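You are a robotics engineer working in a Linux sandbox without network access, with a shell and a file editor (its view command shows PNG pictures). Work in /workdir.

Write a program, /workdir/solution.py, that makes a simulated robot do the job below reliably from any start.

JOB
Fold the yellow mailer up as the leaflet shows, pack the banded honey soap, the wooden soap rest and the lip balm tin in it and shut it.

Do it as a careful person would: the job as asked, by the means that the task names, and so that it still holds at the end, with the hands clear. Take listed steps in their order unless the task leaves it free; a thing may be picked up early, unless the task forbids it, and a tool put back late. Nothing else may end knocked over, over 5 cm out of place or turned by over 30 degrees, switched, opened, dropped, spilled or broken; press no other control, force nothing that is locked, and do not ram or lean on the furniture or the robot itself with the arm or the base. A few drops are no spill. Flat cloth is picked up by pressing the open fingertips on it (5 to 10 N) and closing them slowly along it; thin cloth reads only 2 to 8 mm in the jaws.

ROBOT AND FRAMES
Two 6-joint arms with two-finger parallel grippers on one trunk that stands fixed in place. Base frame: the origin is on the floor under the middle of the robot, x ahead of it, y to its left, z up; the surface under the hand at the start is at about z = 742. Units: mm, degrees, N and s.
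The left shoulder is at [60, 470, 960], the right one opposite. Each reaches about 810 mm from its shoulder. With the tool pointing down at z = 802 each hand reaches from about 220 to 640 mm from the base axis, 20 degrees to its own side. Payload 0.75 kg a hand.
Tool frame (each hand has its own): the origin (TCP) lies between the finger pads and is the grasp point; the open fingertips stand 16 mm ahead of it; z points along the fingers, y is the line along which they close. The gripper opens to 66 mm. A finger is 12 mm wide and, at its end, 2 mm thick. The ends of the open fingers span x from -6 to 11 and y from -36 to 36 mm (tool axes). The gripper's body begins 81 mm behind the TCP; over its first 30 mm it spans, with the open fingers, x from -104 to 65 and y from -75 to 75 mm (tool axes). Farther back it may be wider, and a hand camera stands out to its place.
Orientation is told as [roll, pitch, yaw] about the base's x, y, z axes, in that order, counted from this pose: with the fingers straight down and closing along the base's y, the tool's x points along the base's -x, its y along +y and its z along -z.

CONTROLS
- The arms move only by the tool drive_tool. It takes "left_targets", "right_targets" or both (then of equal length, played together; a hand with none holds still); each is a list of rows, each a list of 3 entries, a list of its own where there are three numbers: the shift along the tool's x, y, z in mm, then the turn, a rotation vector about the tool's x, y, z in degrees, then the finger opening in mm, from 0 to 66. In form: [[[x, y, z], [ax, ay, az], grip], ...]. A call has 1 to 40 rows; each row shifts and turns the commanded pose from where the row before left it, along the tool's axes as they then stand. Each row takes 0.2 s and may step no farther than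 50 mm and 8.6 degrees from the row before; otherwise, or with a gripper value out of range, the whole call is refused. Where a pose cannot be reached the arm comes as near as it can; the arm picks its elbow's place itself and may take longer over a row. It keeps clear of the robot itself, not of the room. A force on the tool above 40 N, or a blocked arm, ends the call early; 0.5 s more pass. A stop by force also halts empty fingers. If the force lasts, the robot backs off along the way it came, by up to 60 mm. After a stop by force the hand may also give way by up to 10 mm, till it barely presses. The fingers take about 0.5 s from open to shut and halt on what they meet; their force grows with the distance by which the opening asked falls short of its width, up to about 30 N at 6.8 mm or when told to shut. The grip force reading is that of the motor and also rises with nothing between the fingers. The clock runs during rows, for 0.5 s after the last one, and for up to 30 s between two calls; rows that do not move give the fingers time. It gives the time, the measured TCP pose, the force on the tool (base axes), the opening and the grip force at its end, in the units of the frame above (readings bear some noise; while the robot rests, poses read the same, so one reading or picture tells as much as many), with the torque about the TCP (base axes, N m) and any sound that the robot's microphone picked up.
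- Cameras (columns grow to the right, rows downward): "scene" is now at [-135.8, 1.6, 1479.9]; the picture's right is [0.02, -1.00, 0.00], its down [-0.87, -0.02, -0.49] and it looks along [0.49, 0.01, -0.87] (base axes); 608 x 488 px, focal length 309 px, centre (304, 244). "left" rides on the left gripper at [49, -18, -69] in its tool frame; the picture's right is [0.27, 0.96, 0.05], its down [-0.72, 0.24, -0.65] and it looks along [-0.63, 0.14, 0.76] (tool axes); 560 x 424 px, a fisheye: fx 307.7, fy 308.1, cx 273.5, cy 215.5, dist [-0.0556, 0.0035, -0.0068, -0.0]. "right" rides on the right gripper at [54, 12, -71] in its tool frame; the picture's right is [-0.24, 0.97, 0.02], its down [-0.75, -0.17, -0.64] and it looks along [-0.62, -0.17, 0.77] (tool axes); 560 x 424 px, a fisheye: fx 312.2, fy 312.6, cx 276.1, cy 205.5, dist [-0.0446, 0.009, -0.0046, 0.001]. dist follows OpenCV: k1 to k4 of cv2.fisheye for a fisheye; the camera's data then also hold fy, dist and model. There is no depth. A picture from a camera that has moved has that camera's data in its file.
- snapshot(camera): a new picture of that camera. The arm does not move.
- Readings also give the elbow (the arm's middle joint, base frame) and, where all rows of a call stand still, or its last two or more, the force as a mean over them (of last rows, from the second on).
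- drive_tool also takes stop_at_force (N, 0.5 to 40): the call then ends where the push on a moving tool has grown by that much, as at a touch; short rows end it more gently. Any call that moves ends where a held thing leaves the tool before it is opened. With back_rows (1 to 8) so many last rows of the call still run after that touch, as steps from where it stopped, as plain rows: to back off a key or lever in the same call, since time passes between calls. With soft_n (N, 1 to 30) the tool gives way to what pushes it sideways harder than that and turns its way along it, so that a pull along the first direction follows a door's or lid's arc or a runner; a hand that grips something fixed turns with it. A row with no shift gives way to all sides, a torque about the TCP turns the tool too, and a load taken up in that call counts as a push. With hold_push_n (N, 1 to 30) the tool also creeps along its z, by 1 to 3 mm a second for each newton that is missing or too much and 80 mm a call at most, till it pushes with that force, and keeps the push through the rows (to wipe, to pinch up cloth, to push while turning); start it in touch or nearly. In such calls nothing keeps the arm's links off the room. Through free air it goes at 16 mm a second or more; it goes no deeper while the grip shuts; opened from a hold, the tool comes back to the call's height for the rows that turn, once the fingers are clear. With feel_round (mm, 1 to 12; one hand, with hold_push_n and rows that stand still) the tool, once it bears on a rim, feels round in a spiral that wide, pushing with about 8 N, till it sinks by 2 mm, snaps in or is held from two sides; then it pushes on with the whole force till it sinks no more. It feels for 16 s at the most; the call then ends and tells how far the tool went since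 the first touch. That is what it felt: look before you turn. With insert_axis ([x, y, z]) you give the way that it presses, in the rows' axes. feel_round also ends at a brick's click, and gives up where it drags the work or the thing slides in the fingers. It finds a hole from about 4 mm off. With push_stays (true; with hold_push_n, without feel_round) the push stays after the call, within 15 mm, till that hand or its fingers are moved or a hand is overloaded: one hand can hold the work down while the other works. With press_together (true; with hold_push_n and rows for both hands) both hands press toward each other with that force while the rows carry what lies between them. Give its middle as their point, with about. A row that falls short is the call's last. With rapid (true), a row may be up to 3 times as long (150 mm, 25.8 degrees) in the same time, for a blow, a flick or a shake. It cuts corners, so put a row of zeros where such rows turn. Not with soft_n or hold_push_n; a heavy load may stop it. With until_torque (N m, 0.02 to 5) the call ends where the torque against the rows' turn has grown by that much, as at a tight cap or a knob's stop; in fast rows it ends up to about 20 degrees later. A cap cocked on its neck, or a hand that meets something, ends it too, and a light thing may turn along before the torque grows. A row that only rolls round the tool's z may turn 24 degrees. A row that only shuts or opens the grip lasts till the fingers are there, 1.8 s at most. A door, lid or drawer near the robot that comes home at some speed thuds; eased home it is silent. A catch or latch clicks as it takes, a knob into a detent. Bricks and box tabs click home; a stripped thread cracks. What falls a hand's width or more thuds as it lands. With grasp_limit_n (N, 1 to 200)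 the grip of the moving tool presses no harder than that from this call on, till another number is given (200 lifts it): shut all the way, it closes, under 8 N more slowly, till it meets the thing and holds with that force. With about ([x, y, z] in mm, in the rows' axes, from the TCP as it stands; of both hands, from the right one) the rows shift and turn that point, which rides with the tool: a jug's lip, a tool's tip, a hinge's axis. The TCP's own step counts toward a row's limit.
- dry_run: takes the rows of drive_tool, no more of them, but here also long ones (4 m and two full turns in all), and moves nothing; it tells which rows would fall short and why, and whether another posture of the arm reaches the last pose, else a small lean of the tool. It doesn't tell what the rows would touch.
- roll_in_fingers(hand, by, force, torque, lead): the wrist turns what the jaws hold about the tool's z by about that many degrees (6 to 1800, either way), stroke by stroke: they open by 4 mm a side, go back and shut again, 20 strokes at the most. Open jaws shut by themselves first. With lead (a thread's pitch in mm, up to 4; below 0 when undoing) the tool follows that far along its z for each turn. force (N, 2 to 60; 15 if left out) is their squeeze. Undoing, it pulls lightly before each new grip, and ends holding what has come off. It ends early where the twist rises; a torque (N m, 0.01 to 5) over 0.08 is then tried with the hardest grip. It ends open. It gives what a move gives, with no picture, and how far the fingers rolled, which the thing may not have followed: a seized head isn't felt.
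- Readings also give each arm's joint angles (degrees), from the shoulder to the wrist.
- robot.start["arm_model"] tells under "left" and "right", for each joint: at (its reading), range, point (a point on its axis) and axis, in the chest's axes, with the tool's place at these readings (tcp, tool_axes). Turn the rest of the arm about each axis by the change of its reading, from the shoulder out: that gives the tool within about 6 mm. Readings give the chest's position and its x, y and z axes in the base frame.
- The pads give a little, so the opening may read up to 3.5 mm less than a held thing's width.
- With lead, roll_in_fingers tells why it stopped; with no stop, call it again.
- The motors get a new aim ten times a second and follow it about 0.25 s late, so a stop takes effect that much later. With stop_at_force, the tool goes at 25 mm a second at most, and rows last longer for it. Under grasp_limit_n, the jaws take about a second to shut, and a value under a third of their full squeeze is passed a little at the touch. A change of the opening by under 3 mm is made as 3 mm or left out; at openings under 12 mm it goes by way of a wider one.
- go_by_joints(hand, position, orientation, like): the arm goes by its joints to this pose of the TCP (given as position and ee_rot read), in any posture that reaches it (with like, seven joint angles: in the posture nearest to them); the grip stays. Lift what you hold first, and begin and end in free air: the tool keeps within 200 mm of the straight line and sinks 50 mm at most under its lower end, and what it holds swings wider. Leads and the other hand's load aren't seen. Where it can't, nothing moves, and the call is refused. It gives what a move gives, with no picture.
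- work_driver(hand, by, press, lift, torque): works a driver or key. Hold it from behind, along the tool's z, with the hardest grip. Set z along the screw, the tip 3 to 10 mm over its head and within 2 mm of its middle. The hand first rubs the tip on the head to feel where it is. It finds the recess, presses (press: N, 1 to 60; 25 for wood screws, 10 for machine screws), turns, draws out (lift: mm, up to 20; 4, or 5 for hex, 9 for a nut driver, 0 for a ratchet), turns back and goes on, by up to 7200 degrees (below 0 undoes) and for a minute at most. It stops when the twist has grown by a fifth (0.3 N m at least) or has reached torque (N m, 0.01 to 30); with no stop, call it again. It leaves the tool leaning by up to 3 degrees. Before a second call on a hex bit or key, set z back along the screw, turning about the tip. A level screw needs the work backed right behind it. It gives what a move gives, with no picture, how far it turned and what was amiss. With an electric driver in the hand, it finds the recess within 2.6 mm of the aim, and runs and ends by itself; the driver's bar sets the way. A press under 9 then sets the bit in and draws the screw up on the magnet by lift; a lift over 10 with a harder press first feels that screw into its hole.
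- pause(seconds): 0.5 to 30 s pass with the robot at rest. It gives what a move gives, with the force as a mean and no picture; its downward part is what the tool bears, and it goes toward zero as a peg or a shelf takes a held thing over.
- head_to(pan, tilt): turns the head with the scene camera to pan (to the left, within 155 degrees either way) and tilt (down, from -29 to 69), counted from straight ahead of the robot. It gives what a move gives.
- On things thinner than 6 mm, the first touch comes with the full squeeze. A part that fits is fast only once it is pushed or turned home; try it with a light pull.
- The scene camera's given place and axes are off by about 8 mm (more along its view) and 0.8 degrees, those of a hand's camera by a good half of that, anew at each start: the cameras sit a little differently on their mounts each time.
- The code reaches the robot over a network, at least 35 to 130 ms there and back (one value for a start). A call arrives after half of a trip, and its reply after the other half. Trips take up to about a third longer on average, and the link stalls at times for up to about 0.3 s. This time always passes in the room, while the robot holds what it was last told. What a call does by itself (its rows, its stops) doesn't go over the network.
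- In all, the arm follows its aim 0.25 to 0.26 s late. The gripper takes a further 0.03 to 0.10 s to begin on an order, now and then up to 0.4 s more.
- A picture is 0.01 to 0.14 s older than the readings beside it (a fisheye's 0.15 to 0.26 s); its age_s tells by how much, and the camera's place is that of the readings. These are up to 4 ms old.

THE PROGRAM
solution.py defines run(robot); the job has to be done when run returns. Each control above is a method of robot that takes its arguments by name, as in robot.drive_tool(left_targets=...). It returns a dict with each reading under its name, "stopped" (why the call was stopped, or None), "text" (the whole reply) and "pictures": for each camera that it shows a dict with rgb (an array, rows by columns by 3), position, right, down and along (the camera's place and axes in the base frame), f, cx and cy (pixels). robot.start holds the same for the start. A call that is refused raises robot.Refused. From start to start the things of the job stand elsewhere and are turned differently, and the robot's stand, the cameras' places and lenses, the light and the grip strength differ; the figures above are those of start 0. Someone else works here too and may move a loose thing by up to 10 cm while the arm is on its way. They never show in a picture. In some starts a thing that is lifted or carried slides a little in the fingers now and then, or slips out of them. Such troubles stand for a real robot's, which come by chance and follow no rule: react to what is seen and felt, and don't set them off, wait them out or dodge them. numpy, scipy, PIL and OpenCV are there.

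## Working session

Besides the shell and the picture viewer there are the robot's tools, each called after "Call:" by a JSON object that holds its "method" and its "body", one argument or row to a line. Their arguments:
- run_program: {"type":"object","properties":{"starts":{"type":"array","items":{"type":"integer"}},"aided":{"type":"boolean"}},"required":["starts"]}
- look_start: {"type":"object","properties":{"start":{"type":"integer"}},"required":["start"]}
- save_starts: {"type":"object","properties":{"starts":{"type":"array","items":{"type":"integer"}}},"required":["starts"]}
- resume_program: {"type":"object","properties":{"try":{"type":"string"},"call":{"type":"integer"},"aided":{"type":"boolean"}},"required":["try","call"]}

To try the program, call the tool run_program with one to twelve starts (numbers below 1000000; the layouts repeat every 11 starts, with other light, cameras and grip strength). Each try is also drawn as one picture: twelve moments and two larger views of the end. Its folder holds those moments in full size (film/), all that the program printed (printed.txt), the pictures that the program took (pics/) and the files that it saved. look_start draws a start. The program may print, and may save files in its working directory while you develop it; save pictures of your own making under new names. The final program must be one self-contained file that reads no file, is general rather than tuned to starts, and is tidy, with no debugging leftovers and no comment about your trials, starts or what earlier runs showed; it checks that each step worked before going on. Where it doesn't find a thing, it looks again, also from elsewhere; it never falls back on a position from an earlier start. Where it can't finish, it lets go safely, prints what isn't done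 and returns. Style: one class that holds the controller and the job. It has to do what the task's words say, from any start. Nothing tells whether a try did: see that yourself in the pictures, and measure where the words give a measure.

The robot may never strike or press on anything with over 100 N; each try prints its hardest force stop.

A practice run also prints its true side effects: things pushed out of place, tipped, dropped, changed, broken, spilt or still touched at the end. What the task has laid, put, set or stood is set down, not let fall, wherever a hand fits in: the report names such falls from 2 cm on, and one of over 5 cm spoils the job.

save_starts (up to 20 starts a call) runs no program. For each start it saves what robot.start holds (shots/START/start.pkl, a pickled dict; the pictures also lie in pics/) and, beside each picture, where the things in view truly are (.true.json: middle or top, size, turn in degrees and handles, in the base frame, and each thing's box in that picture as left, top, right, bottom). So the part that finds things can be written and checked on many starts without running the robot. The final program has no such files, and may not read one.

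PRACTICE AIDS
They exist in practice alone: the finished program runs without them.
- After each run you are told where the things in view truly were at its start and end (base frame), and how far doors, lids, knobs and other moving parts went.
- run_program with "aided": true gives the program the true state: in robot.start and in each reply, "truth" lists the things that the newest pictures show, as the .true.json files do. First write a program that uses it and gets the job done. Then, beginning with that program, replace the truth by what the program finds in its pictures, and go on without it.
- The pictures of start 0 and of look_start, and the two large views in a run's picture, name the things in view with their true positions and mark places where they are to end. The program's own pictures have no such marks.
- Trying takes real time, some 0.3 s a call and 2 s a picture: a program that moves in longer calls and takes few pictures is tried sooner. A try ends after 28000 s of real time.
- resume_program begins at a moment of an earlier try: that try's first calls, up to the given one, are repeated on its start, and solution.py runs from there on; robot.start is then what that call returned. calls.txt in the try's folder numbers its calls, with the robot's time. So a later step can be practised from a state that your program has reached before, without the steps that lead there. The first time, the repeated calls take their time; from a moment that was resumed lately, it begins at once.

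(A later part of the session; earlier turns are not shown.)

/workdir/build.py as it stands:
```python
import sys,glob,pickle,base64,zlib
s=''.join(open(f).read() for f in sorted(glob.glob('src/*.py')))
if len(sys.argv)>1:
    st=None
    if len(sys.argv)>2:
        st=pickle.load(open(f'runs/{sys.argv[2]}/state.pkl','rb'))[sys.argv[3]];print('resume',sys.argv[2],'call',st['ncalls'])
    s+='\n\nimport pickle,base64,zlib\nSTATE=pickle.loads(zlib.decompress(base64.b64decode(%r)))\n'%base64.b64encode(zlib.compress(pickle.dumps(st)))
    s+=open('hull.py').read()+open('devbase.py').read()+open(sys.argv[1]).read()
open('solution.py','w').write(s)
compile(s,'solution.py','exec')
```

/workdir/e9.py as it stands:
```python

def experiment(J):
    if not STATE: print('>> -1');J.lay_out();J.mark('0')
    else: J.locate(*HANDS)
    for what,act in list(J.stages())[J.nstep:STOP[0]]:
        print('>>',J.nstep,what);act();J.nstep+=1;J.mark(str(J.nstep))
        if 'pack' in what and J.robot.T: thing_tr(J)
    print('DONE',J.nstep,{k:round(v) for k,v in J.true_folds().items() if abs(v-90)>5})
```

Call:
{"method": "resume_program", "body": {
  "try": "062_start0",
  "call": 303,
  "aided": true
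}}

```text
start 0: the program ran to its end; ended at 1061 s after 140 calls; force stops 0; side effects: none; picture: runs/063_start0/film.png
truly, at the start (base frame, mm): yellow mailer middle [333.0, -40.0, 744.0], turned -99.0 degrees; banded honey soap middle [450.0, 317.0, 753.0], turned 56.0 degrees; yellow mailer inside top [337.0, -41.0, 745.0], turned -99.0 degrees; wooden soap rest middle [491.0, -316.0, 751.0], turned 89.0 degrees; lip balm tin middle [370.0, -297.0, 752.0], turned -73.0 degrees; yellow mailer left outer wall middle [355.0, 95.0, 744.0], turned to -0.0 degrees (shut 90.0, open 0.0); yellow mailer left wall top middle [360.0, 128.0, 744.0], turned to 0.0 degrees (shut 90.0, open 0.0); yellow mailer left front ear middle [268.0, 99.0, 744.0], turned to -0.0 degrees (shut 90.0, open 0.0); yellow mailer left inner wall middle [365.0, 161.0, 744.0], turned to 0.0 degrees (shut 90.0, open 0.0); yellow mailer left back ear middle [438.0, 72.0, 744.0], turned to 0.0 degrees (shut 90.0, open 0.0); yellow mailer front wall middle [246.0, -26.0, 744.0], turned to 0.0 degrees (shut 90.0, open 0.0); yellow mailer back wall middle [419.0, -55.0, 744.0], turned to -0.0 degrees (shut 90.0, open 0.0); yellow mailer right inner wall middle [300.0, -242.0, 744.0], turned to 0.0 degrees (shut 90.0, open 0.0); yellow mailer right wall top middle [305.0, -209.0, 744.0], turned to 0.0 degrees (shut 90.0, open 0.0); yellow mailer right outer wall middle [311.0, -175.0, 744.0], turned to 0.0 degrees (shut 90.0, open 0.0); yellow mailer left lid wing middle [523.0, 47.0, 744.0], turned to 0.0 degrees (shut 90.0, open 0.0)
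truly, at the end (base frame, mm): yellow mailer right wall top middle [346.0, -106.0, 805.0], turned to 91.4 degrees (shut 90.0, open 0.0); yellow mailer left wall top middle [362.0, 99.0, 805.0], turned to 92.0 degrees (shut 90.0, open 0.0); yellow mailer right outer wall middle [346.0, -110.0, 775.0], turned to 89.6 degrees (shut 90.0, open 0.0); yellow mailer left outer wall middle [362.0, 102.0, 775.0], turned to 89.6 degrees (shut 90.0, open 0.0); yellow mailer right inner wall middle [346.0, -103.0, 775.0], turned to 88.0 degrees (shut 90.0, open 0.0); yellow mailer left inner wall middle [362.0, 95.0, 775.0], turned to 87.4 degrees (shut 90.0, open 0.0); yellow mailer left lid wing middle [361.0, 86.0, 781.0], turned to 102.1 degrees (shut 90.0, open 0.0); yellow mailer lid middle [354.0, -4.0, 803.0], turned to 91.2 degrees (shut 90.0, open 0.0); yellow mailer front wall middle [297.0, 1.0, 774.0], turned to 89.2 degrees (shut 90.0, open 0.0); surface cleaner bottle middle [467.0, 537.0, 855.0], turned 35.0 degrees; mailer leaflet middle [698.0, 383.0, 875.0], turned -90.0 degrees; soda crystals tub middle [711.0, -449.0, 798.0], turned -81.0 degrees
truly, parts that move: yellow mailer left outer wall turns from 90 (shut) to 0 (open) degrees: -0 at the start, -0 to 90.4 on the way, 89.6 at the end; yellow mailer left wall top turns from 90 (shut) to 0 (open) degrees: 0 at the start, 0 to 99.2 on the way, 92 at the end; yellow mailer left front ear turns from 90 (shut) to 0 (open) degrees: -0 at the start, -0 to 92.2 on the way, 89.5 at the end; yellow mailer left inner wall turns from 90 (shut) to 0 (open) degrees: 0 at the start, 0 to 108.9 on the way, 87.4 at the end; yellow mailer left back ear turns from 90 (shut) to 0 (open) degrees: 0 at the start, 0 to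 90.6 on the way, 89.5 at the end; yellow mailer front wall turns from 90 (shut) to 0 (open) degrees: 0 at the start, 0 to 89.5 on the way, 89.2 at the end; yellow mailer back wall turns from 90 (shut) to 0 (open) degrees: -0 at the start, -0 to 91.3 on the way, 91.2 at the end; yellow mailer right inner wall turns from 90 (shut) to 0 (open) degrees: 0 at the start, 0 to 100.4 on the way, 88 at the end
```

```bash
cd /workdir && ./s 063_start0 10 16 170 | grep -E "loc |!!|HIND|pin |RETRY|soap|DONE|EXC|shut_lid"; python3 build.py e9.py
```

```text
>> 10 pack the banded honey soap
311 pin soap 0.72>0.87 [452. 315.] y55 w55 err[-1.4 -1.8] y-1 w55.0
325 loc a0.85 365,-1,-3 lid1
 soap [4. 42. 12.] 1.0 0 rest [147. -308. 7.] 92.0 0 tin [24. -321. 8.] -70.0 0
>> 11 pack the wooden soap rest
330 pin rest 0.72>0.72 [494. -315.] y90 w58 err[0.4 1.2] y1 w57.0
332 pin rest 0.72>0.72 [494. -315.] y90 w58 err[0.4 1.2] y1 w57.0
349 loc a0.83 364,-5,-3 lid1
 soap [4. 43. 12.] 1.0 0 rest [6. -44. 10.] 179.0 0 tin [24. -317. 8.] -70.0 0
354 pin tin 0.82>0.88 [370. -322.] y0 w46 err[0.4 0.2] y73 w51.0
371 loc a0.83 364,-5,-3 lid1
 soap [4. 43. 12.] 1.0 0 rest [6. -44. 10.] 179.0 0 tin [6. -48. 27.] -42.0 0
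376 loc a0.77 364,-5,-3 lid0
387 loc a0.82 364,-5,-3 lid0 llw107
392 loc a0.81 365,-4,-3 lid1
403 loc a0.83 364,-3,-3 lid0 rlw104
409 loc a0.79 364,-3,-2 lid0
419 loc a0.83 365,-3,-3 lid-3 tf56
425 loc a0.78 365,-3,-2 lid-3
426 shut_lid: L[77 -17 191] m[0 3 -10] F[-3 3 0] g66:0 <fp0/tf 1> 
429 shut_lid: L[-16 -19 108] m[3 0 2] F[-3 -1 4] g41:3 <fp0/tf 0,fm0/lid 3> lid=54 tf=116
430 shut_lid: L[-20 -19 97] m[3 1 1] F[-4 -1 3] g41:3 <fp0/tf 0,fm0/lid 0> box[0 1 0] y-1 lid=61
431 shut_lid: L[-21 -19 89] m[4 1 2] F[-5 0 4] g41:6 <fp0/tf 0,fm0/lid -1> box[0 1 0] y-1 lid=67
432 shut_lid: L[-23 -19 79] m[5 1 4] F[-6 3 8] g41:5 <fp0/tf 0,fm0/lid -1> box[0 1 0] y-1 bw=86 lid=77
433 shut_lid: L[-23 -18 87] m[11 2 3] F[1 5 4] g46:7 <fp0/tf 0,fm0/lid -1> box[0 1 0] y-1 bw=91 lid=64
435 shut_lid: L[-38 -19 88] m[7 1 3] F[0 2 2] g66:0 <fm0/lid -1> box[-8 -1 0] y-2 lid=68 tf=103
436 shut_lid: L[-43 -19 67] m[5 1 0] F[1 0 6] g66:0 <fm0/lid -1> box[-9 -1 0] y-2 lid=89 tf=90
437 shut_lid: L[-43 -18 65] m[5 1 -2] F[0 1 14] g66:0 <fm0/lid -1> box[-9 -1 0] y-2 lid=91 tf=88
443 loc a0.79 355,-4,-4 lid96 VERR lid96/91
DONE 17 {'right lid wing': 102, 'left lid wing': 102}
```

View /workdir/runs/063_start0/film.png

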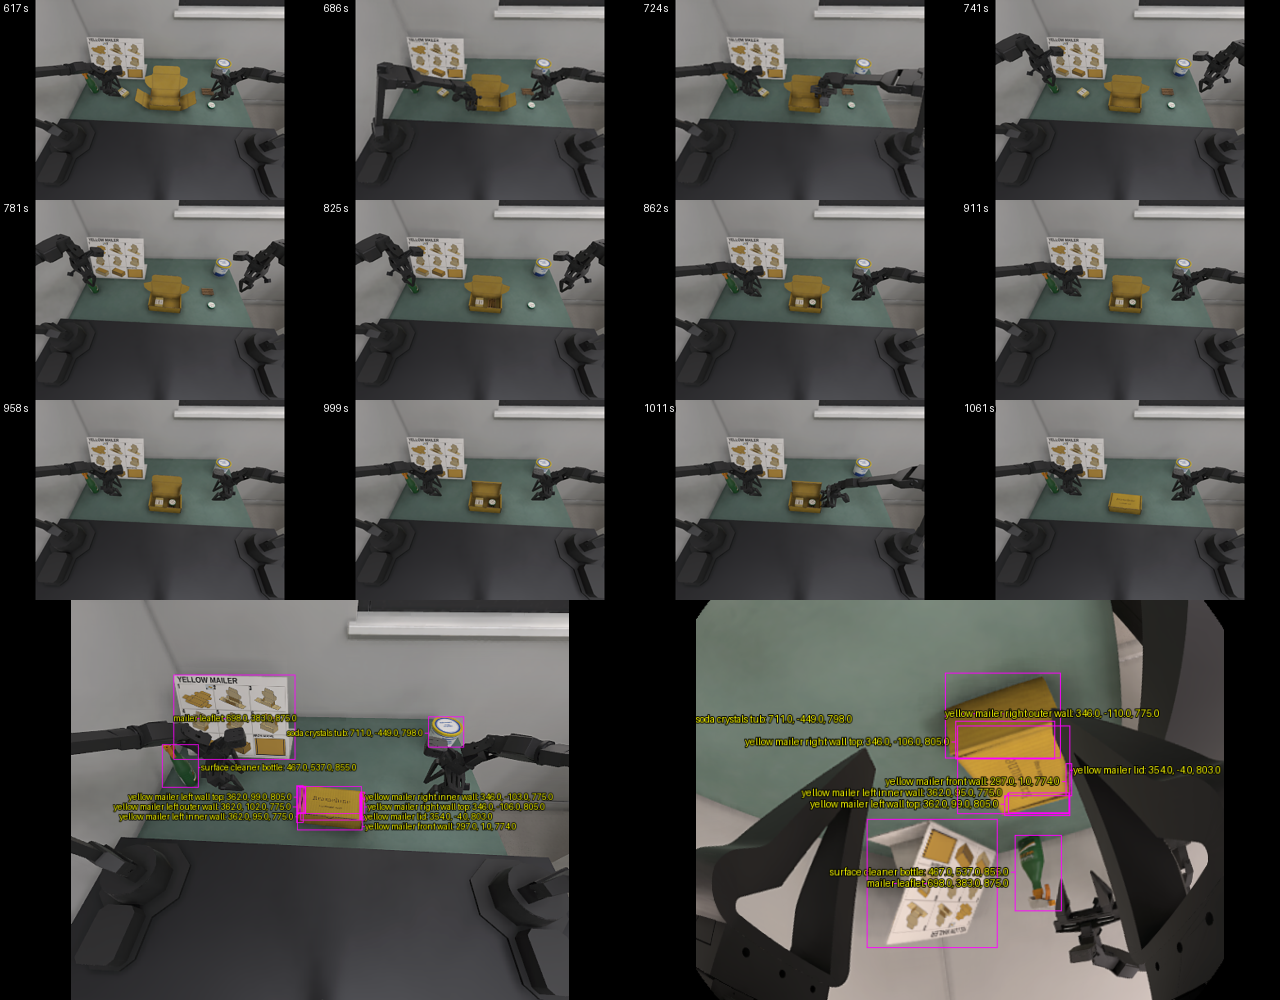

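Call:
{"method": "run_program", "body": {
  "starts": [1,2,3,4,5],
  "aided": true
}}

```text
start 1: the program ran to its end; ended at 1123 s after 466 calls; force stops 0; side effects: none; picture: runs/064_start1/film.png
truly, at the start (base frame, mm): yellow mailer middle [423.0, 119.0, 744.0], turned -65.0 degrees; banded honey soap middle [352.0, 433.0, 753.0], turned 85.0 degrees; yellow mailer inside top [426.0, 121.0, 745.0], turned -65.0 degrees; wooden soap rest middle [537.0, -208.0, 751.0], turned -123.0 degrees; lip balm tin middle [364.0, -221.0, 751.0], turned -66.0 degrees; yellow mailer left outer wall middle [366.0, 241.0, 744.0], turned to -0.0 degrees (shut 90.0, open 0.0); yellow mailer right front ear middle [405.0, -26.0, 744.0], turned to -0.0 degrees (shut 90.0, open 0.0); yellow mailer left front ear middle [301.0, 199.0, 744.0], turned to -0.0 degrees (shut 90.0, open 0.0); yellow mailer left wall top middle [353.0, 270.0, 744.0], turned to 0.0 degrees (shut 90.0, open 0.0); yellow mailer left back ear middle [441.0, 264.0, 744.0], turned to 0.0 degrees (shut 90.0, open 0.0); yellow mailer front wall middle [352.0, 86.0, 744.0], turned to -0.0 degrees (shut 90.0, open 0.0); yellow mailer left inner wall middle [339.0, 299.0, 744.0], turned to 0.0 degrees (shut 90.0, open 0.0); yellow mailer back wall middle [495.0, 153.0, 744.0], turned to -0.0 degrees (shut 90.0, open 0.0); yellow mailer right outer wall middle [480.0, -3.0, 744.0], turned to -0.0 degrees (shut 90.0, open 0.0); yellow mailer right wall top middle [494.0, -32.0, 744.0], turned to 0.0 degrees (shut 90.0, open 0.0); yellow mailer right inner wall middle [507.0, -61.0, 744.0], turned to 0.0 degrees (shut 90.0, open 0.0)
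truly, at the end (base frame, mm): yellow mailer right wall top middle [357.0, -107.0, 802.0], turned to 88.2 degrees (shut 90.0, open 0.0); yellow mailer left wall top middle [379.0, 96.0, 802.0], turned to 89.5 degrees (shut 90.0, open 0.0); yellow mailer right outer wall middle [357.0, -111.0, 773.0], turned to 89.5 degrees (shut 90.0, open 0.0); yellow mailer left outer wall middle [379.0, 99.0, 773.0], turned to 89.5 degrees (shut 90.0, open 0.0); yellow mailer right inner wall middle [358.0, -104.0, 773.0], turned to 91.1 degrees (shut 90.0, open 0.0); yellow mailer left inner wall middle [379.0, 92.0, 773.0], turned to 89.8 degrees (shut 90.0, open 0.0); yellow mailer lid middle [368.0, -6.0, 799.0], turned to 91.4 degrees (shut 90.0, open 0.0); yellow mailer front wall middle [318.0, 0.0, 772.0], turned to 89.1 degrees (shut 90.0, open 0.0); surface cleaner bottle middle [484.0, 630.0, 854.0], turned -107.0 degrees; soda crystals tub middle [715.0, -339.0, 798.0], turned 99.0 degrees
truly, parts that move: yellow mailer left outer wall turns from 90 (shut) to 0 (open) degrees: -0 at the start, -1.5 to 90.5 on the way, 89.5 at the end; yellow mailer right front ear turns from 90 (shut) to 0 (open) degrees: -0 at the start, -59.9 to 172 on the way, 89.4 at the end; yellow mailer left front ear turns from 90 (shut) to 0 (open) degrees: -0 at the start, -59.9 to 172 on the way, 89.4 at the end; yellow mailer left wall top turns from 90 (shut) to 0 (open) degrees: 0 at the start, 0 to 99.2 on the way, 89.5 at the end; yellow mailer left back ear turns from 90 (shut) to 0 (open) degrees: 0 at the start, -0.1 to 172 on the way, 89.4 at the end; yellow mailer front wall turns from 90 (shut) to 0 (open) degrees: -0 at the start, -14.9 to 155.2 on the way, 89.1 at the end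; yellow mailer left inner wall turns from 90 (shut) to 0 (open) degrees: 0 at the start, 0 to 104 on the way, 89.8 at the end; yellow mailer back wall turns from 90 (shut) to 0 (open) degrees: -0 at the start, -0 to 135.9 on the way, 91.3 at the end

start 2: the program ran to its end; ended at 1193 s after 481 calls; force stops 2, the hardest at 50 N; side effects: none; picture: runs/064_start2/film.png
truly, at the start (base frame, mm): yellow mailer middle [325.0, -35.0, 741.0], turned -122.0 degrees; banded honey soap middle [470.0, 340.0, 750.0], turned -89.0 degrees; yellow mailer inside top [328.0, -37.0, 742.0], turned -122.0 degrees; wooden soap rest middle [403.0, -341.0, 748.0], turned -111.0 degrees; lip balm tin middle [329.0, -299.0, 748.0], turned -118.0 degrees; yellow mailer front wall middle [252.0, 11.0, 741.0], turned to 0.0 degrees (shut 90.0, open 0.0); yellow mailer left front ear middle [314.0, 109.0, 741.0], turned to -0.0 degrees (shut 90.0, open 0.0); yellow mailer right lid wing middle [414.0, -216.0, 741.0], turned to 0.0 degrees (shut 90.0, open 0.0); yellow mailer right back ear middle [335.0, -178.0, 741.0], turned to 0.0 degrees (shut 90.0, open 0.0); yellow mailer left outer wall middle [392.0, 73.0, 741.0], turned to -0.0 degrees (shut 90.0, open 0.0); yellow mailer left wall top middle [410.0, 103.0, 741.0], turned to 0.0 degrees (shut 90.0, open 0.0); yellow mailer left inner wall middle [428.0, 131.0, 741.0], turned to 0.0 degrees (shut 90.0, open 0.0); yellow mailer right inner wall middle [222.0, -200.0, 741.0], turned to 0.0 degrees (shut 90.0, open 0.0); yellow mailer right front ear middle [191.0, -89.0, 741.0], turned to -0.0 degrees (shut 90.0, open 0.0); yellow mailer right wall top middle [240.0, -172.0, 741.0], turned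 to 0.0 degrees (shut 90.0, open 0.0); yellow mailer back wall middle [398.0, -80.0, 741.0], turned to -0.0 degrees (shut 90.0, open 0.0)
truly, at the end (base frame, mm): yellow mailer left wall top middle [392.0, 89.0, 804.0], turned to 79.6 degrees (shut 90.0, open 0.0); yellow mailer right wall top middle [383.0, -96.0, 803.0], turned to 93.2 degrees (shut 90.0, open 0.0); yellow mailer left outer wall middle [393.0, 93.0, 772.0], turned to 89.6 degrees (shut 90.0, open 0.0); yellow mailer left inner wall middle [392.0, 86.0, 774.0], turned to 99.7 degrees (shut 90.0, open 0.0); yellow mailer right outer wall middle [383.0, -99.0, 772.0], turned to 89.6 degrees (shut 90.0, open 0.0); yellow mailer right inner wall middle [383.0, -92.0, 772.0], turned to 86.1 degrees (shut 90.0, open 0.0); yellow mailer lid middle [388.0, -3.0, 801.0], turned to 91.5 degrees (shut 90.0, open 0.0); yellow mailer front wall middle [332.0, 0.0, 772.0], turned to 89.4 degrees (shut 90.0, open 0.0); surface cleaner bottle middle [544.0, -536.0, 852.0], turned 90.0 degrees; kitchen roll middle [595.0, 495.0, 854.0], turned -21.0 degrees
truly, parts that move: yellow mailer front wall turns from 90 (shut) to 0 (open) degrees: 0 at the start, -21.9 to 148 on the way, 89.4 at the end; yellow mailer left front ear turns from 90 (shut) to 0 (open) degrees: -0 at the start, -31.6 to 172 on the way, 89.5 at the end; yellow mailer right lid wing turns from 90 (shut) to 0 (open) degrees: 0 at the start, 0 to 172 on the way, 102.2 at the end; yellow mailer right back ear turns from 90 (shut) to 0 (open) degrees: 0 at the start, 0 to 172 on the way, 89.5 at the end; yellow mailer left outer wall turns from 90 (shut) to 0 (open) degrees: -0 at the start, -2.6 to 90.5 on the way, 89.6 at the end; yellow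 mailer left wall top turns from 90 (shut) to 0 (open) degrees: 0 at the start, 0 to 95.4 on the way, 79.6 at the end; yellow mailer left inner wall turns from 90 (shut) to 0 (open) degrees: 0 at the start, 0 to 109.7 on the way, 99.7 at the end; yellow mailer right inner wall turns from 90 (shut) to 0 (open) degrees: 0 at the start, -0.1 to 109.2 on the way, 86.1 at the end

start 3: the program ran to its end; ended at 1110 s after 458 calls; force stops 0; side effects: none; picture: runs/064_start3/film.png
truly, at the start (base frame, mm): yellow mailer middle [354.0, 41.0, 741.0], turned -91.0 degrees; banded honey soap middle [450.0, 353.0, 751.0], turned -13.0 degrees; yellow mailer inside top [359.0, 41.0, 742.0], turned -91.0 degrees; wooden soap rest middle [540.0, -209.0, 747.0], turned -3.0 degrees; lip balm tin middle [330.0, -267.0, 748.0], turned -117.0 degrees; yellow mailer right inner wall middle [353.0, -140.0, 741.0], turned to 0.0 degrees (shut 90.0, open 0.0); yellow mailer right wall top middle [353.0, -110.0, 741.0], turned to 0.0 degrees (shut 90.0, open 0.0); yellow mailer right outer wall middle [353.0, -80.0, 741.0], turned to -0.0 degrees (shut 90.0, open 0.0); yellow mailer right front ear middle [271.0, -73.0, 741.0], turned to -0.0 degrees (shut 90.0, open 0.0); yellow mailer right back ear middle [435.0, -75.0, 741.0], turned to 0.0 degrees (shut 90.0, open 0.0); yellow mailer left outer wall middle [356.0, 161.0, 741.0], turned to -0.0 degrees (shut 90.0, open 0.0); yellow mailer left wall top middle [356.0, 191.0, 741.0], turned to 0.0 degrees (shut 90.0, open 0.0); yellow mailer left front ear middle [274.0, 156.0, 741.0], turned to -0.0 degrees (shut 90.0, open 0.0); yellow mailer left inner wall middle [356.0, 221.0, 741.0], turned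 to 0.0 degrees (shut 90.0, open 0.0); yellow mailer front wall middle [271.0, 42.0, 741.0], turned to 0.0 degrees (shut 90.0, open 0.0); yellow mailer left back ear middle [438.0, 154.0, 741.0], turned to 0.0 degrees (shut 90.0, open 0.0)
truly, at the end (base frame, mm): yellow mailer right wall top middle [368.0, -100.0, 794.0], turned to 93.2 degrees (shut 90.0, open 0.0); yellow mailer left wall top middle [390.0, 79.0, 795.0], turned to 88.2 degrees (shut 90.0, open 0.0); yellow mailer right outer wall middle [368.0, -103.0, 768.0], turned to 89.5 degrees (shut 90.0, open 0.0); yellow mailer right inner wall middle [369.0, -96.0, 768.0], turned to 86.0 degrees (shut 90.0, open 0.0); yellow mailer left outer wall middle [390.0, 82.0, 768.0], turned to 89.5 degrees (shut 90.0, open 0.0); yellow mailer right lid wing middle [371.0, -88.0, 773.0], turned to 102.3 degrees (shut 90.0, open 0.0); yellow mailer left inner wall middle [390.0, 75.0, 768.0], turned to 91.0 degrees (shut 90.0, open 0.0); yellow mailer lid middle [380.0, -11.0, 792.0], turned to 91.2 degrees (shut 90.0, open 0.0); yellow mailer front wall middle [323.0, -4.0, 767.0], turned to 89.3 degrees (shut 90.0, open 0.0); kitchen roll middle [717.0, -378.0, 854.0], turned 3.0 degrees
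truly, parts that move: yellow mailer right inner wall turns from 90 (shut) to 0 (open) degrees: 0 at the start, 0 to 101 on the way, 86 at the end; yellow mailer right wall top turns from 90 (shut) to 0 (open) degrees: 0 at the start, 0 to 99.1 on the way, 93.2 at the end; yellow mailer right outer wall turns from 90 (shut) to 0 (open) degrees: -0 at the start, -0.3 to 90.5 on the way, 89.5 at the end; yellow mailer right front ear turns from 90 (shut) to 0 (open) degrees: -0 at the start, -69.8 to 172 on the way, 89.5 at the end; yellow mailer right back ear turns from 90 (shut) to 0 (open) degrees: 0 at the start, 0 to 172 on the way, 89.5 at the end; yellow mailer left outer wall turns from 90 (shut) to 0 (open) degrees: -0 at the start, -2 to 90.6 on the way, 89.5 at the end; yellow mailer left wall top turns from 90 (shut) to 0 (open) degrees: 0 at the start, 0 to 99.1 on the way, 88.2 at the end; yellow mailer left front ear turns from 90 (shut) to 0 (open) degrees: -0 at the start, -69.8 to 172 on the way, 89.5 at the end

start 4: the program ran to its end; ended at 1088 s after 449 calls; force stops 0; side effects: none; picture: runs/064_start4/film.png
truly, at the start (base frame, mm): yellow mailer middle [389.0, -14.0, 750.0], turned -120.0 degrees; banded honey soap middle [460.0, 401.0, 759.0], turned 129.0 degrees; yellow mailer inside top [393.0, -16.0, 751.0], turned -120.0 degrees; wooden soap rest middle [558.0, -280.0, 757.0], turned 13.0 degrees; lip balm tin middle [410.0, -237.0, 758.0], turned -116.0 degrees; yellow mailer right back ear middle [400.0, -159.0, 750.0], turned to 0.0 degrees (shut 90.0, open 0.0); yellow mailer right wall top middle [307.0, -156.0, 750.0], turned to 0.0 degrees (shut 90.0, open 0.0); yellow mailer left front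 ear middle [378.0, 131.0, 750.0], turned to -0.0 degrees (shut 90.0, open 0.0); yellow mailer right inner wall middle [290.0, -185.0, 750.0], turned to 0.0 degrees (shut 90.0, open 0.0); yellow mailer right outer wall middle [324.0, -127.0, 750.0], turned to -0.0 degrees (shut 90.0, open 0.0); yellow mailer right lid wing middle [478.0, -194.0, 750.0], turned to 0.0 degrees (shut 90.0, open 0.0); yellow mailer front wall middle [317.0, 28.0, 750.0], turned to 0.0 degrees (shut 90.0, open 0.0); yellow mailer left outer wall middle [455.0, 98.0, 750.0], turned to -0.0 degrees (shut 90.0, open 0.0); yellow mailer left wall top middle [472.0, 128.0, 750.0], turned to 0.0 degrees (shut 90.0, open 0.0); yellow mailer right front ear middle [258.0, -77.0, 750.0], turned to -0.0 degrees (shut 90.0, open 0.0); yellow mailer left inner wall middle [489.0, 156.0, 750.0], turned to 0.0 degrees (shut 90.0, open 0.0)
truly, at the end (base frame, mm): yellow mailer right wall top middle [377.0, -105.0, 811.0], turned to 88.9 degrees (shut 90.0, open 0.0); yellow mailer left wall top middle [386.0, 88.0, 811.0], turned to 92.1 degrees (shut 90.0, open 0.0); yellow mailer right outer wall middle [377.0, -108.0, 780.0], turned to 89.5 degrees (shut 90.0, open 0.0); yellow mailer left outer wall middle [386.0, 91.0, 780.0], turned to 89.6 degrees (shut 90.0, open 0.0); yellow mailer right inner wall middle [377.0, -101.0, 781.0], turned to 90.4 degrees (shut 90.0, open 0.0); yellow mailer left inner wall middle [386.0, 84.0, 781.0], turned to 87.2 degrees (shut 90.0, open 0.0); yellow mailer lid middle [382.0, -8.0, 808.0], turned to 91.5 degrees (shut 90.0, open 0.0); yellow mailer front wall middle [328.0, -6.0, 780.0], turned to 89.3 degrees (shut 90.0, open 0.0); yellow mailer back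 wall middle [434.0, -11.0, 780.0], turned to 91.1 degrees (shut 90.0, open 0.0); surface cleaner bottle middle [403.0, 588.0, 861.0], turned -3.0 degrees; mailer leaflet middle [762.0, 354.0, 881.0], turned -81.0 degrees
truly, parts that move: yellow mailer right back ear turns from 90 (shut) to 0 (open) degrees: 0 at the start, 0 to 172 on the way, 89.5 at the end; yellow mailer right wall top turns from 90 (shut) to 0 (open) degrees: 0 at the start, 0 to 98.2 on the way, 88.9 at the end; yellow mailer left front ear turns from 90 (shut) to 0 (open) degrees: -0 at the start, -73.5 to 172 on the way, 89.5 at the end; yellow mailer right inner wall turns from 90 (shut) to 0 (open) degrees: 0 at the start, 0 to 101.3 on the way, 90.4 at the end; yellow mailer right outer wall turns from 90 (shut) to 0 (open) degrees: -0 at the start, -0.3 to 90.5 on the way, 89.5 at the end; yellow mailer right lid wing turns from 90 (shut) to 0 (open) degrees: 0 at the start, 0 to 172 on the way, 102.1 at the end; yellow mailer front wall turns from 90 (shut) to 0 (open) degrees: 0 at the start, -20.6 to 159.5 on the way, 89.3 at the end; yellow mailer left outer wall turns from 90 (shut) to 0 (open) degrees: -0 at the start, -2.1 to 90.5 on the way, 89.6 at the end

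start 5: the program ran to its end; ended at 1186 s after 486 calls; force stops 0; side effects: none; picture: runs/064_start5/film.png
truly, at the start (base frame, mm): yellow mailer middle [359.0, 96.0, 743.0], turned -140.0 degrees; banded honey soap middle [340.0, 411.0, 752.0], turned -4.0 degrees; yellow mailer inside top [361.0, 92.0, 744.0], turned -140.0 degrees; wooden soap rest middle [499.0, -245.0, 750.0], turned -101.0 degrees; lip balm tin middle [368.0, -230.0, 750.0], turned -104.0 degrees; yellow mailer right back ear middle [328.0, -44.0, 743.0], turned to 0.0 degrees (shut 90.0, open 0.0); yellow mailer right lid wing middle [392.0, -105.0, 743.0], turned to 0.0 degrees (shut 90.0, open 0.0); yellow mailer right outer wall middle [264.0, 15.0, 743.0], turned to -0.0 degrees (shut 90.0, open 0.0); yellow mailer right wall top middle [237.0, -8.0, 743.0], turned to -0.0 degrees (shut 90.0, open 0.0); yellow mailer back wall middle [416.0, 29.0, 743.0], turned to -0.0 degrees (shut 90.0, open 0.0); yellow mailer lid middle [471.0, -37.0, 743.0], turned to -0.0 degrees (shut 90.0, open 0.0); yellow mailer right inner wall middle [211.0, -30.0, 743.0], turned to -0.0 degrees (shut 90.0, open 0.0); yellow mailer tuck flap middle [525.0, -100.0, 743.0], turned to -0.0 degrees (shut 90.0, open 0.0); yellow mailer right front ear middle [215.0, 87.0, 743.0], turned to -0.0 degrees (shut 90.0, open 0.0); yellow mailer left front ear middle [390.0, 236.0, 743.0], turned to -0.0 degrees (shut 90.0, open 0.0); yellow mailer left lid wing middle [552.0, 31.0, 743.0], turned to 0.0 degrees (shut 90.0, open 0.0)
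truly, at the end (base frame, mm): yellow mailer middle [377.0, 0.0, 743.0], turned -95.0 degrees; banded honey soap middle [394.0, 37.0, 755.0], turned -6.0 degrees; wooden soap rest middle [378.0, -32.0, 753.0], turned -5.0 degrees; lip balm tin middle [378.0, -35.0, 770.0], turned -80.0 degrees; yellow mailer left wall top middle [384.0, 89.0, 806.0], turned to 90.4 degrees (shut 90.0, open 0.0); yellow mailer left lid wing middle [382.0, 76.0, 826.0], turned to 102.2 degrees (shut 90.0, open 0.0); yellow mailer right lid wing middle [370.0, -77.0, 826.0], turned to 102.1 degrees (shut 90.0, open 0.0); yellow mailer right wall top middle [370.0, -90.0, 806.0], turned to 91.2 degrees (shut 90.0, open 0.0); yellow mailer left front ear middle [352.0, 92.0, 773.0], turned to 89.5 degrees (shut 90.0, open 0.0); yellow mailer left outer wall middle [385.0, 93.0, 775.0], turned to 89.6 degrees (shut 90.0, open 0.0); yellow mailer left inner wall middle [384.0, 86.0, 775.0], turned to 88.9 degrees (shut 90.0, open 0.0); yellow mailer right outer wall middle [370.0, -93.0, 775.0], turned to 89.6 degrees (shut 90.0, open 0.0); yellow mailer right inner wall middle [370.0, -86.0, 775.0], turned to 88.1 degrees (shut 90.0, open 0.0); yellow mailer tuck flap middle [325.0, 4.0, 868.0], turned to 64.4 degrees (shut 90.0, open 0.0); yellow mailer lid middle [391.0, -1.0, 842.0], turned to 47.4 degrees (shut 90.0, open 0.0); yellow mailer front wall middle [321.0, 4.0, 774.0], turned to 89.4 degrees (shut 90.0, open 0.0)
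truly, parts that move: yellow mailer right back ear turns from 90 (shut) to 0 (open) degrees: 0 at the start, 0 to 172 on the way, 89.5 at the end; yellow mailer right lid wing turns from 90 (shut) to 0 (open) degrees: 0 at the start, 0 to 172 on the way, 102.1 at the end; yellow mailer right outer wall turns from 90 (shut) to 0 (open) degrees: -0 at the start, -0.2 to 90.4 on the way, 89.6 at the end; yellow mailer right wall top turns from 90 (shut) to 0 (open) degrees: -0 at the start, -0 to 99.2 on the way, 91.2 at the end; yellow mailer back wall turns from 90 (shut) to 0 (open) degrees: -0 at the start, -0 to 137.2 on the way, 90.9 at the end; yellow mailer lid turns from 90 (shut) to 0 (open) degrees: -0 at the start, -5 to 77.8 on the way, 47.4 at the end; yellow mailer right inner wall turns from 90 (shut) to 0 (open) degrees: -0 at the start, -0.1 to 106.8 on the way, 88.1 at the end; yellow mailer tuck flap turns from 90 (shut) to 0 (open) degrees: -0 at the start, -0 to 114.5 on the way, 64.4 at the end
```

```bash
cd /workdir; ./q 5 190 22 | grep -v SURVEY; ./s 064_start5 16 16 170 | grep -v back_off| head -50
```

```text
## 064_start1
-1: RETRY drawing the blank into place
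16: 466 loc a0.89 368,-3,-6 lid121 VERR lid121/91
16: DONE 17 {'left lid wing': 102, 'right lid wing': 102}
## 064_start2
-1: RETRY drawing the blank into place
1: !! 170 drive_tool ['stopped in row 10 (right hand): the force on the tool passed its limit at 40 N (the readings are from after the stop)']
1: 170 HINDERED raise_front: L[-3 -31 33] m[0 0 0] F[0 -1 5] g24:0 <fm0/fw 0> R[17 -71 8] m[4 3 4] F[0 1 2] g0:0 <fm33/fw 1,fm54/rfe 0> box[2 -1 0] y0 t0 fw=148 lfe=-32 rfe=-32
1: 170 HINDERED: a hand was stopped on its way
8: 290 HINDERED: the left side wall's tabs did not click home
8: RETRY locking the left side wall
8: 310 HINDERED roll_side: L[11 122 60] m[0 0 0] F[2 0 3] g66:1 <fp0/low 0,fp0/lwt 0> R[36 -101 26] m[10 -14 -4] F[2 0 0] g2:27 <fp3/rbe -1,fm0/rbe 1> box[12 -10 0] y-1 t0 rbe=91
8: 310 HINDERED: a hand was stopped on its way
16: 481 loc a0.95 388,-1,-2 lid102 VERR lid102/92
16: DONE 17 {'right lid wing': 102, 'left wall top': 80, 'left inner wall': 100, 'left lid wing': 102}
## 064_start3
16: 458 loc a0.88 374,-8,-6 lid98 VERR lid98/91
16: DONE 17 {'left lid wing': 102, 'right lid wing': 102}
## 064_start4
-1: RETRY drawing the blank into place
16: 449 loc a0.89 380,-8,-3 lid96 VERR lid96/92
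16: DONE 17 {'right lid wing': 102, 'left lid wing': 102}
## 064_start5
-1: RETRY drawing the blank into place
-1: RETRY drawing the blank into place
3: 228 loc a0.77 385,2,1 fw75 bw59 VERR [1.3 3.4 0.1]
16: 486 loc a0.77 376,0,-5 lid93 VERR lid93/47 tf90/64
16: DONE 17 {'right lid wing': 102, 'lid': 47, 'tuck flap': 64, 'left lid wing': 102}
>> 16 shut the lid
465 hold_side: R[-24 -87 67] m[0 1 -1] F[1 0 24] g46:0 <fp0/row 2,fp0/rwt 0,fp0/riw 1,fm0/rfe 2,fm0/row 2,fm0/rwt 0,fm0/riw 1> 
467 loc a0.83 375,0,-1 lid-3
468 shut_lid: L[78 -16 195] m[1 3 -7] F[0 1 0] g66:0 <fp0/tf 2> bw=89
471 shut_lid: L[-13 -18 116] m[6 1 11] F[-4 0 5] g40:5 <fp0/tf 0,fm0/lid 0> lid=45 tf=114
472 shut_lid: L[-19 -19 106] m[4 0 10] F[-3 -2 6] g35:15 <fp0/tf 0,fm0/lid 1> box[1 0 0] y-1 bw=88 lid=58
 !! 473 drive_tool ['stopped in row 1 (left hand): the held thing left the tool']
474 shut_lid: L[-11 -16 100] m[15 3 14] F[-1 0 4] g40:2 <fp0/tf 1,fm0/lid 1> box[18 2 0] y-1 bw=91 tf=104
475 shut_lid: L[-5 -20 98] m[22 -1 24] F[-5 5 24] g42:10 <fp0/tf -1,fm0/lid 1> box[21 0 0] y-1 bw=88 fw=91 lid=62
476 shut_lid: L[-24 -20 91] m[9 0 4] F[0 0 2] g44:2 <fp0/tf 2,fm0/lid 1> box[14 -1 0] y-1 bw=91 lid=70 tf=77
478 shut_lid: L[-42 -20 87] m[3 0 1] F[0 3 2] g66:0 <fm0/lid 1> box[5 0 0] y-3 lid=75 tf=64
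479 shut_lid: L[-39 -23 85] m[8 -3 16] F[-3 6 22] g65:0 <fm0/lid 0> box[5 0 0] y-3 
480 shut_lid: L[-39 -23 85] m[8 -3 16] F[-2 8 29] g65:0 <fm0/lid 0> box[5 0 0] y-3 
486 loc a0.77 376,0,-5 lid93 VERR lid93/47 tf90/64
DONE 17 {'right lid wing': 102, 'lid': 47, 'tuck flap': 64, 'left lid wing': 102}
. 
```

```bash
cd /workdir; grep SURVEY runs/064_start5/printed.txt; OMP_NUM_THREADS=1 python3 vt.py 064_start5 486
```

```text
SURVEY [358.3  96.7 740. ] -50 [187.  112.8  63.2] [-0.7  0.7 -3. ]
SURVEY [390.    2.4 739.8] -1 [186.4 112.8  63.1] [-0.   0.4 -3.2]
## 064_start5
16/486 lid93/47 tf90/64; 
 mean [-0.8 -0.2  0.7  0.4] sd [0. 0. 0. 0.]
```

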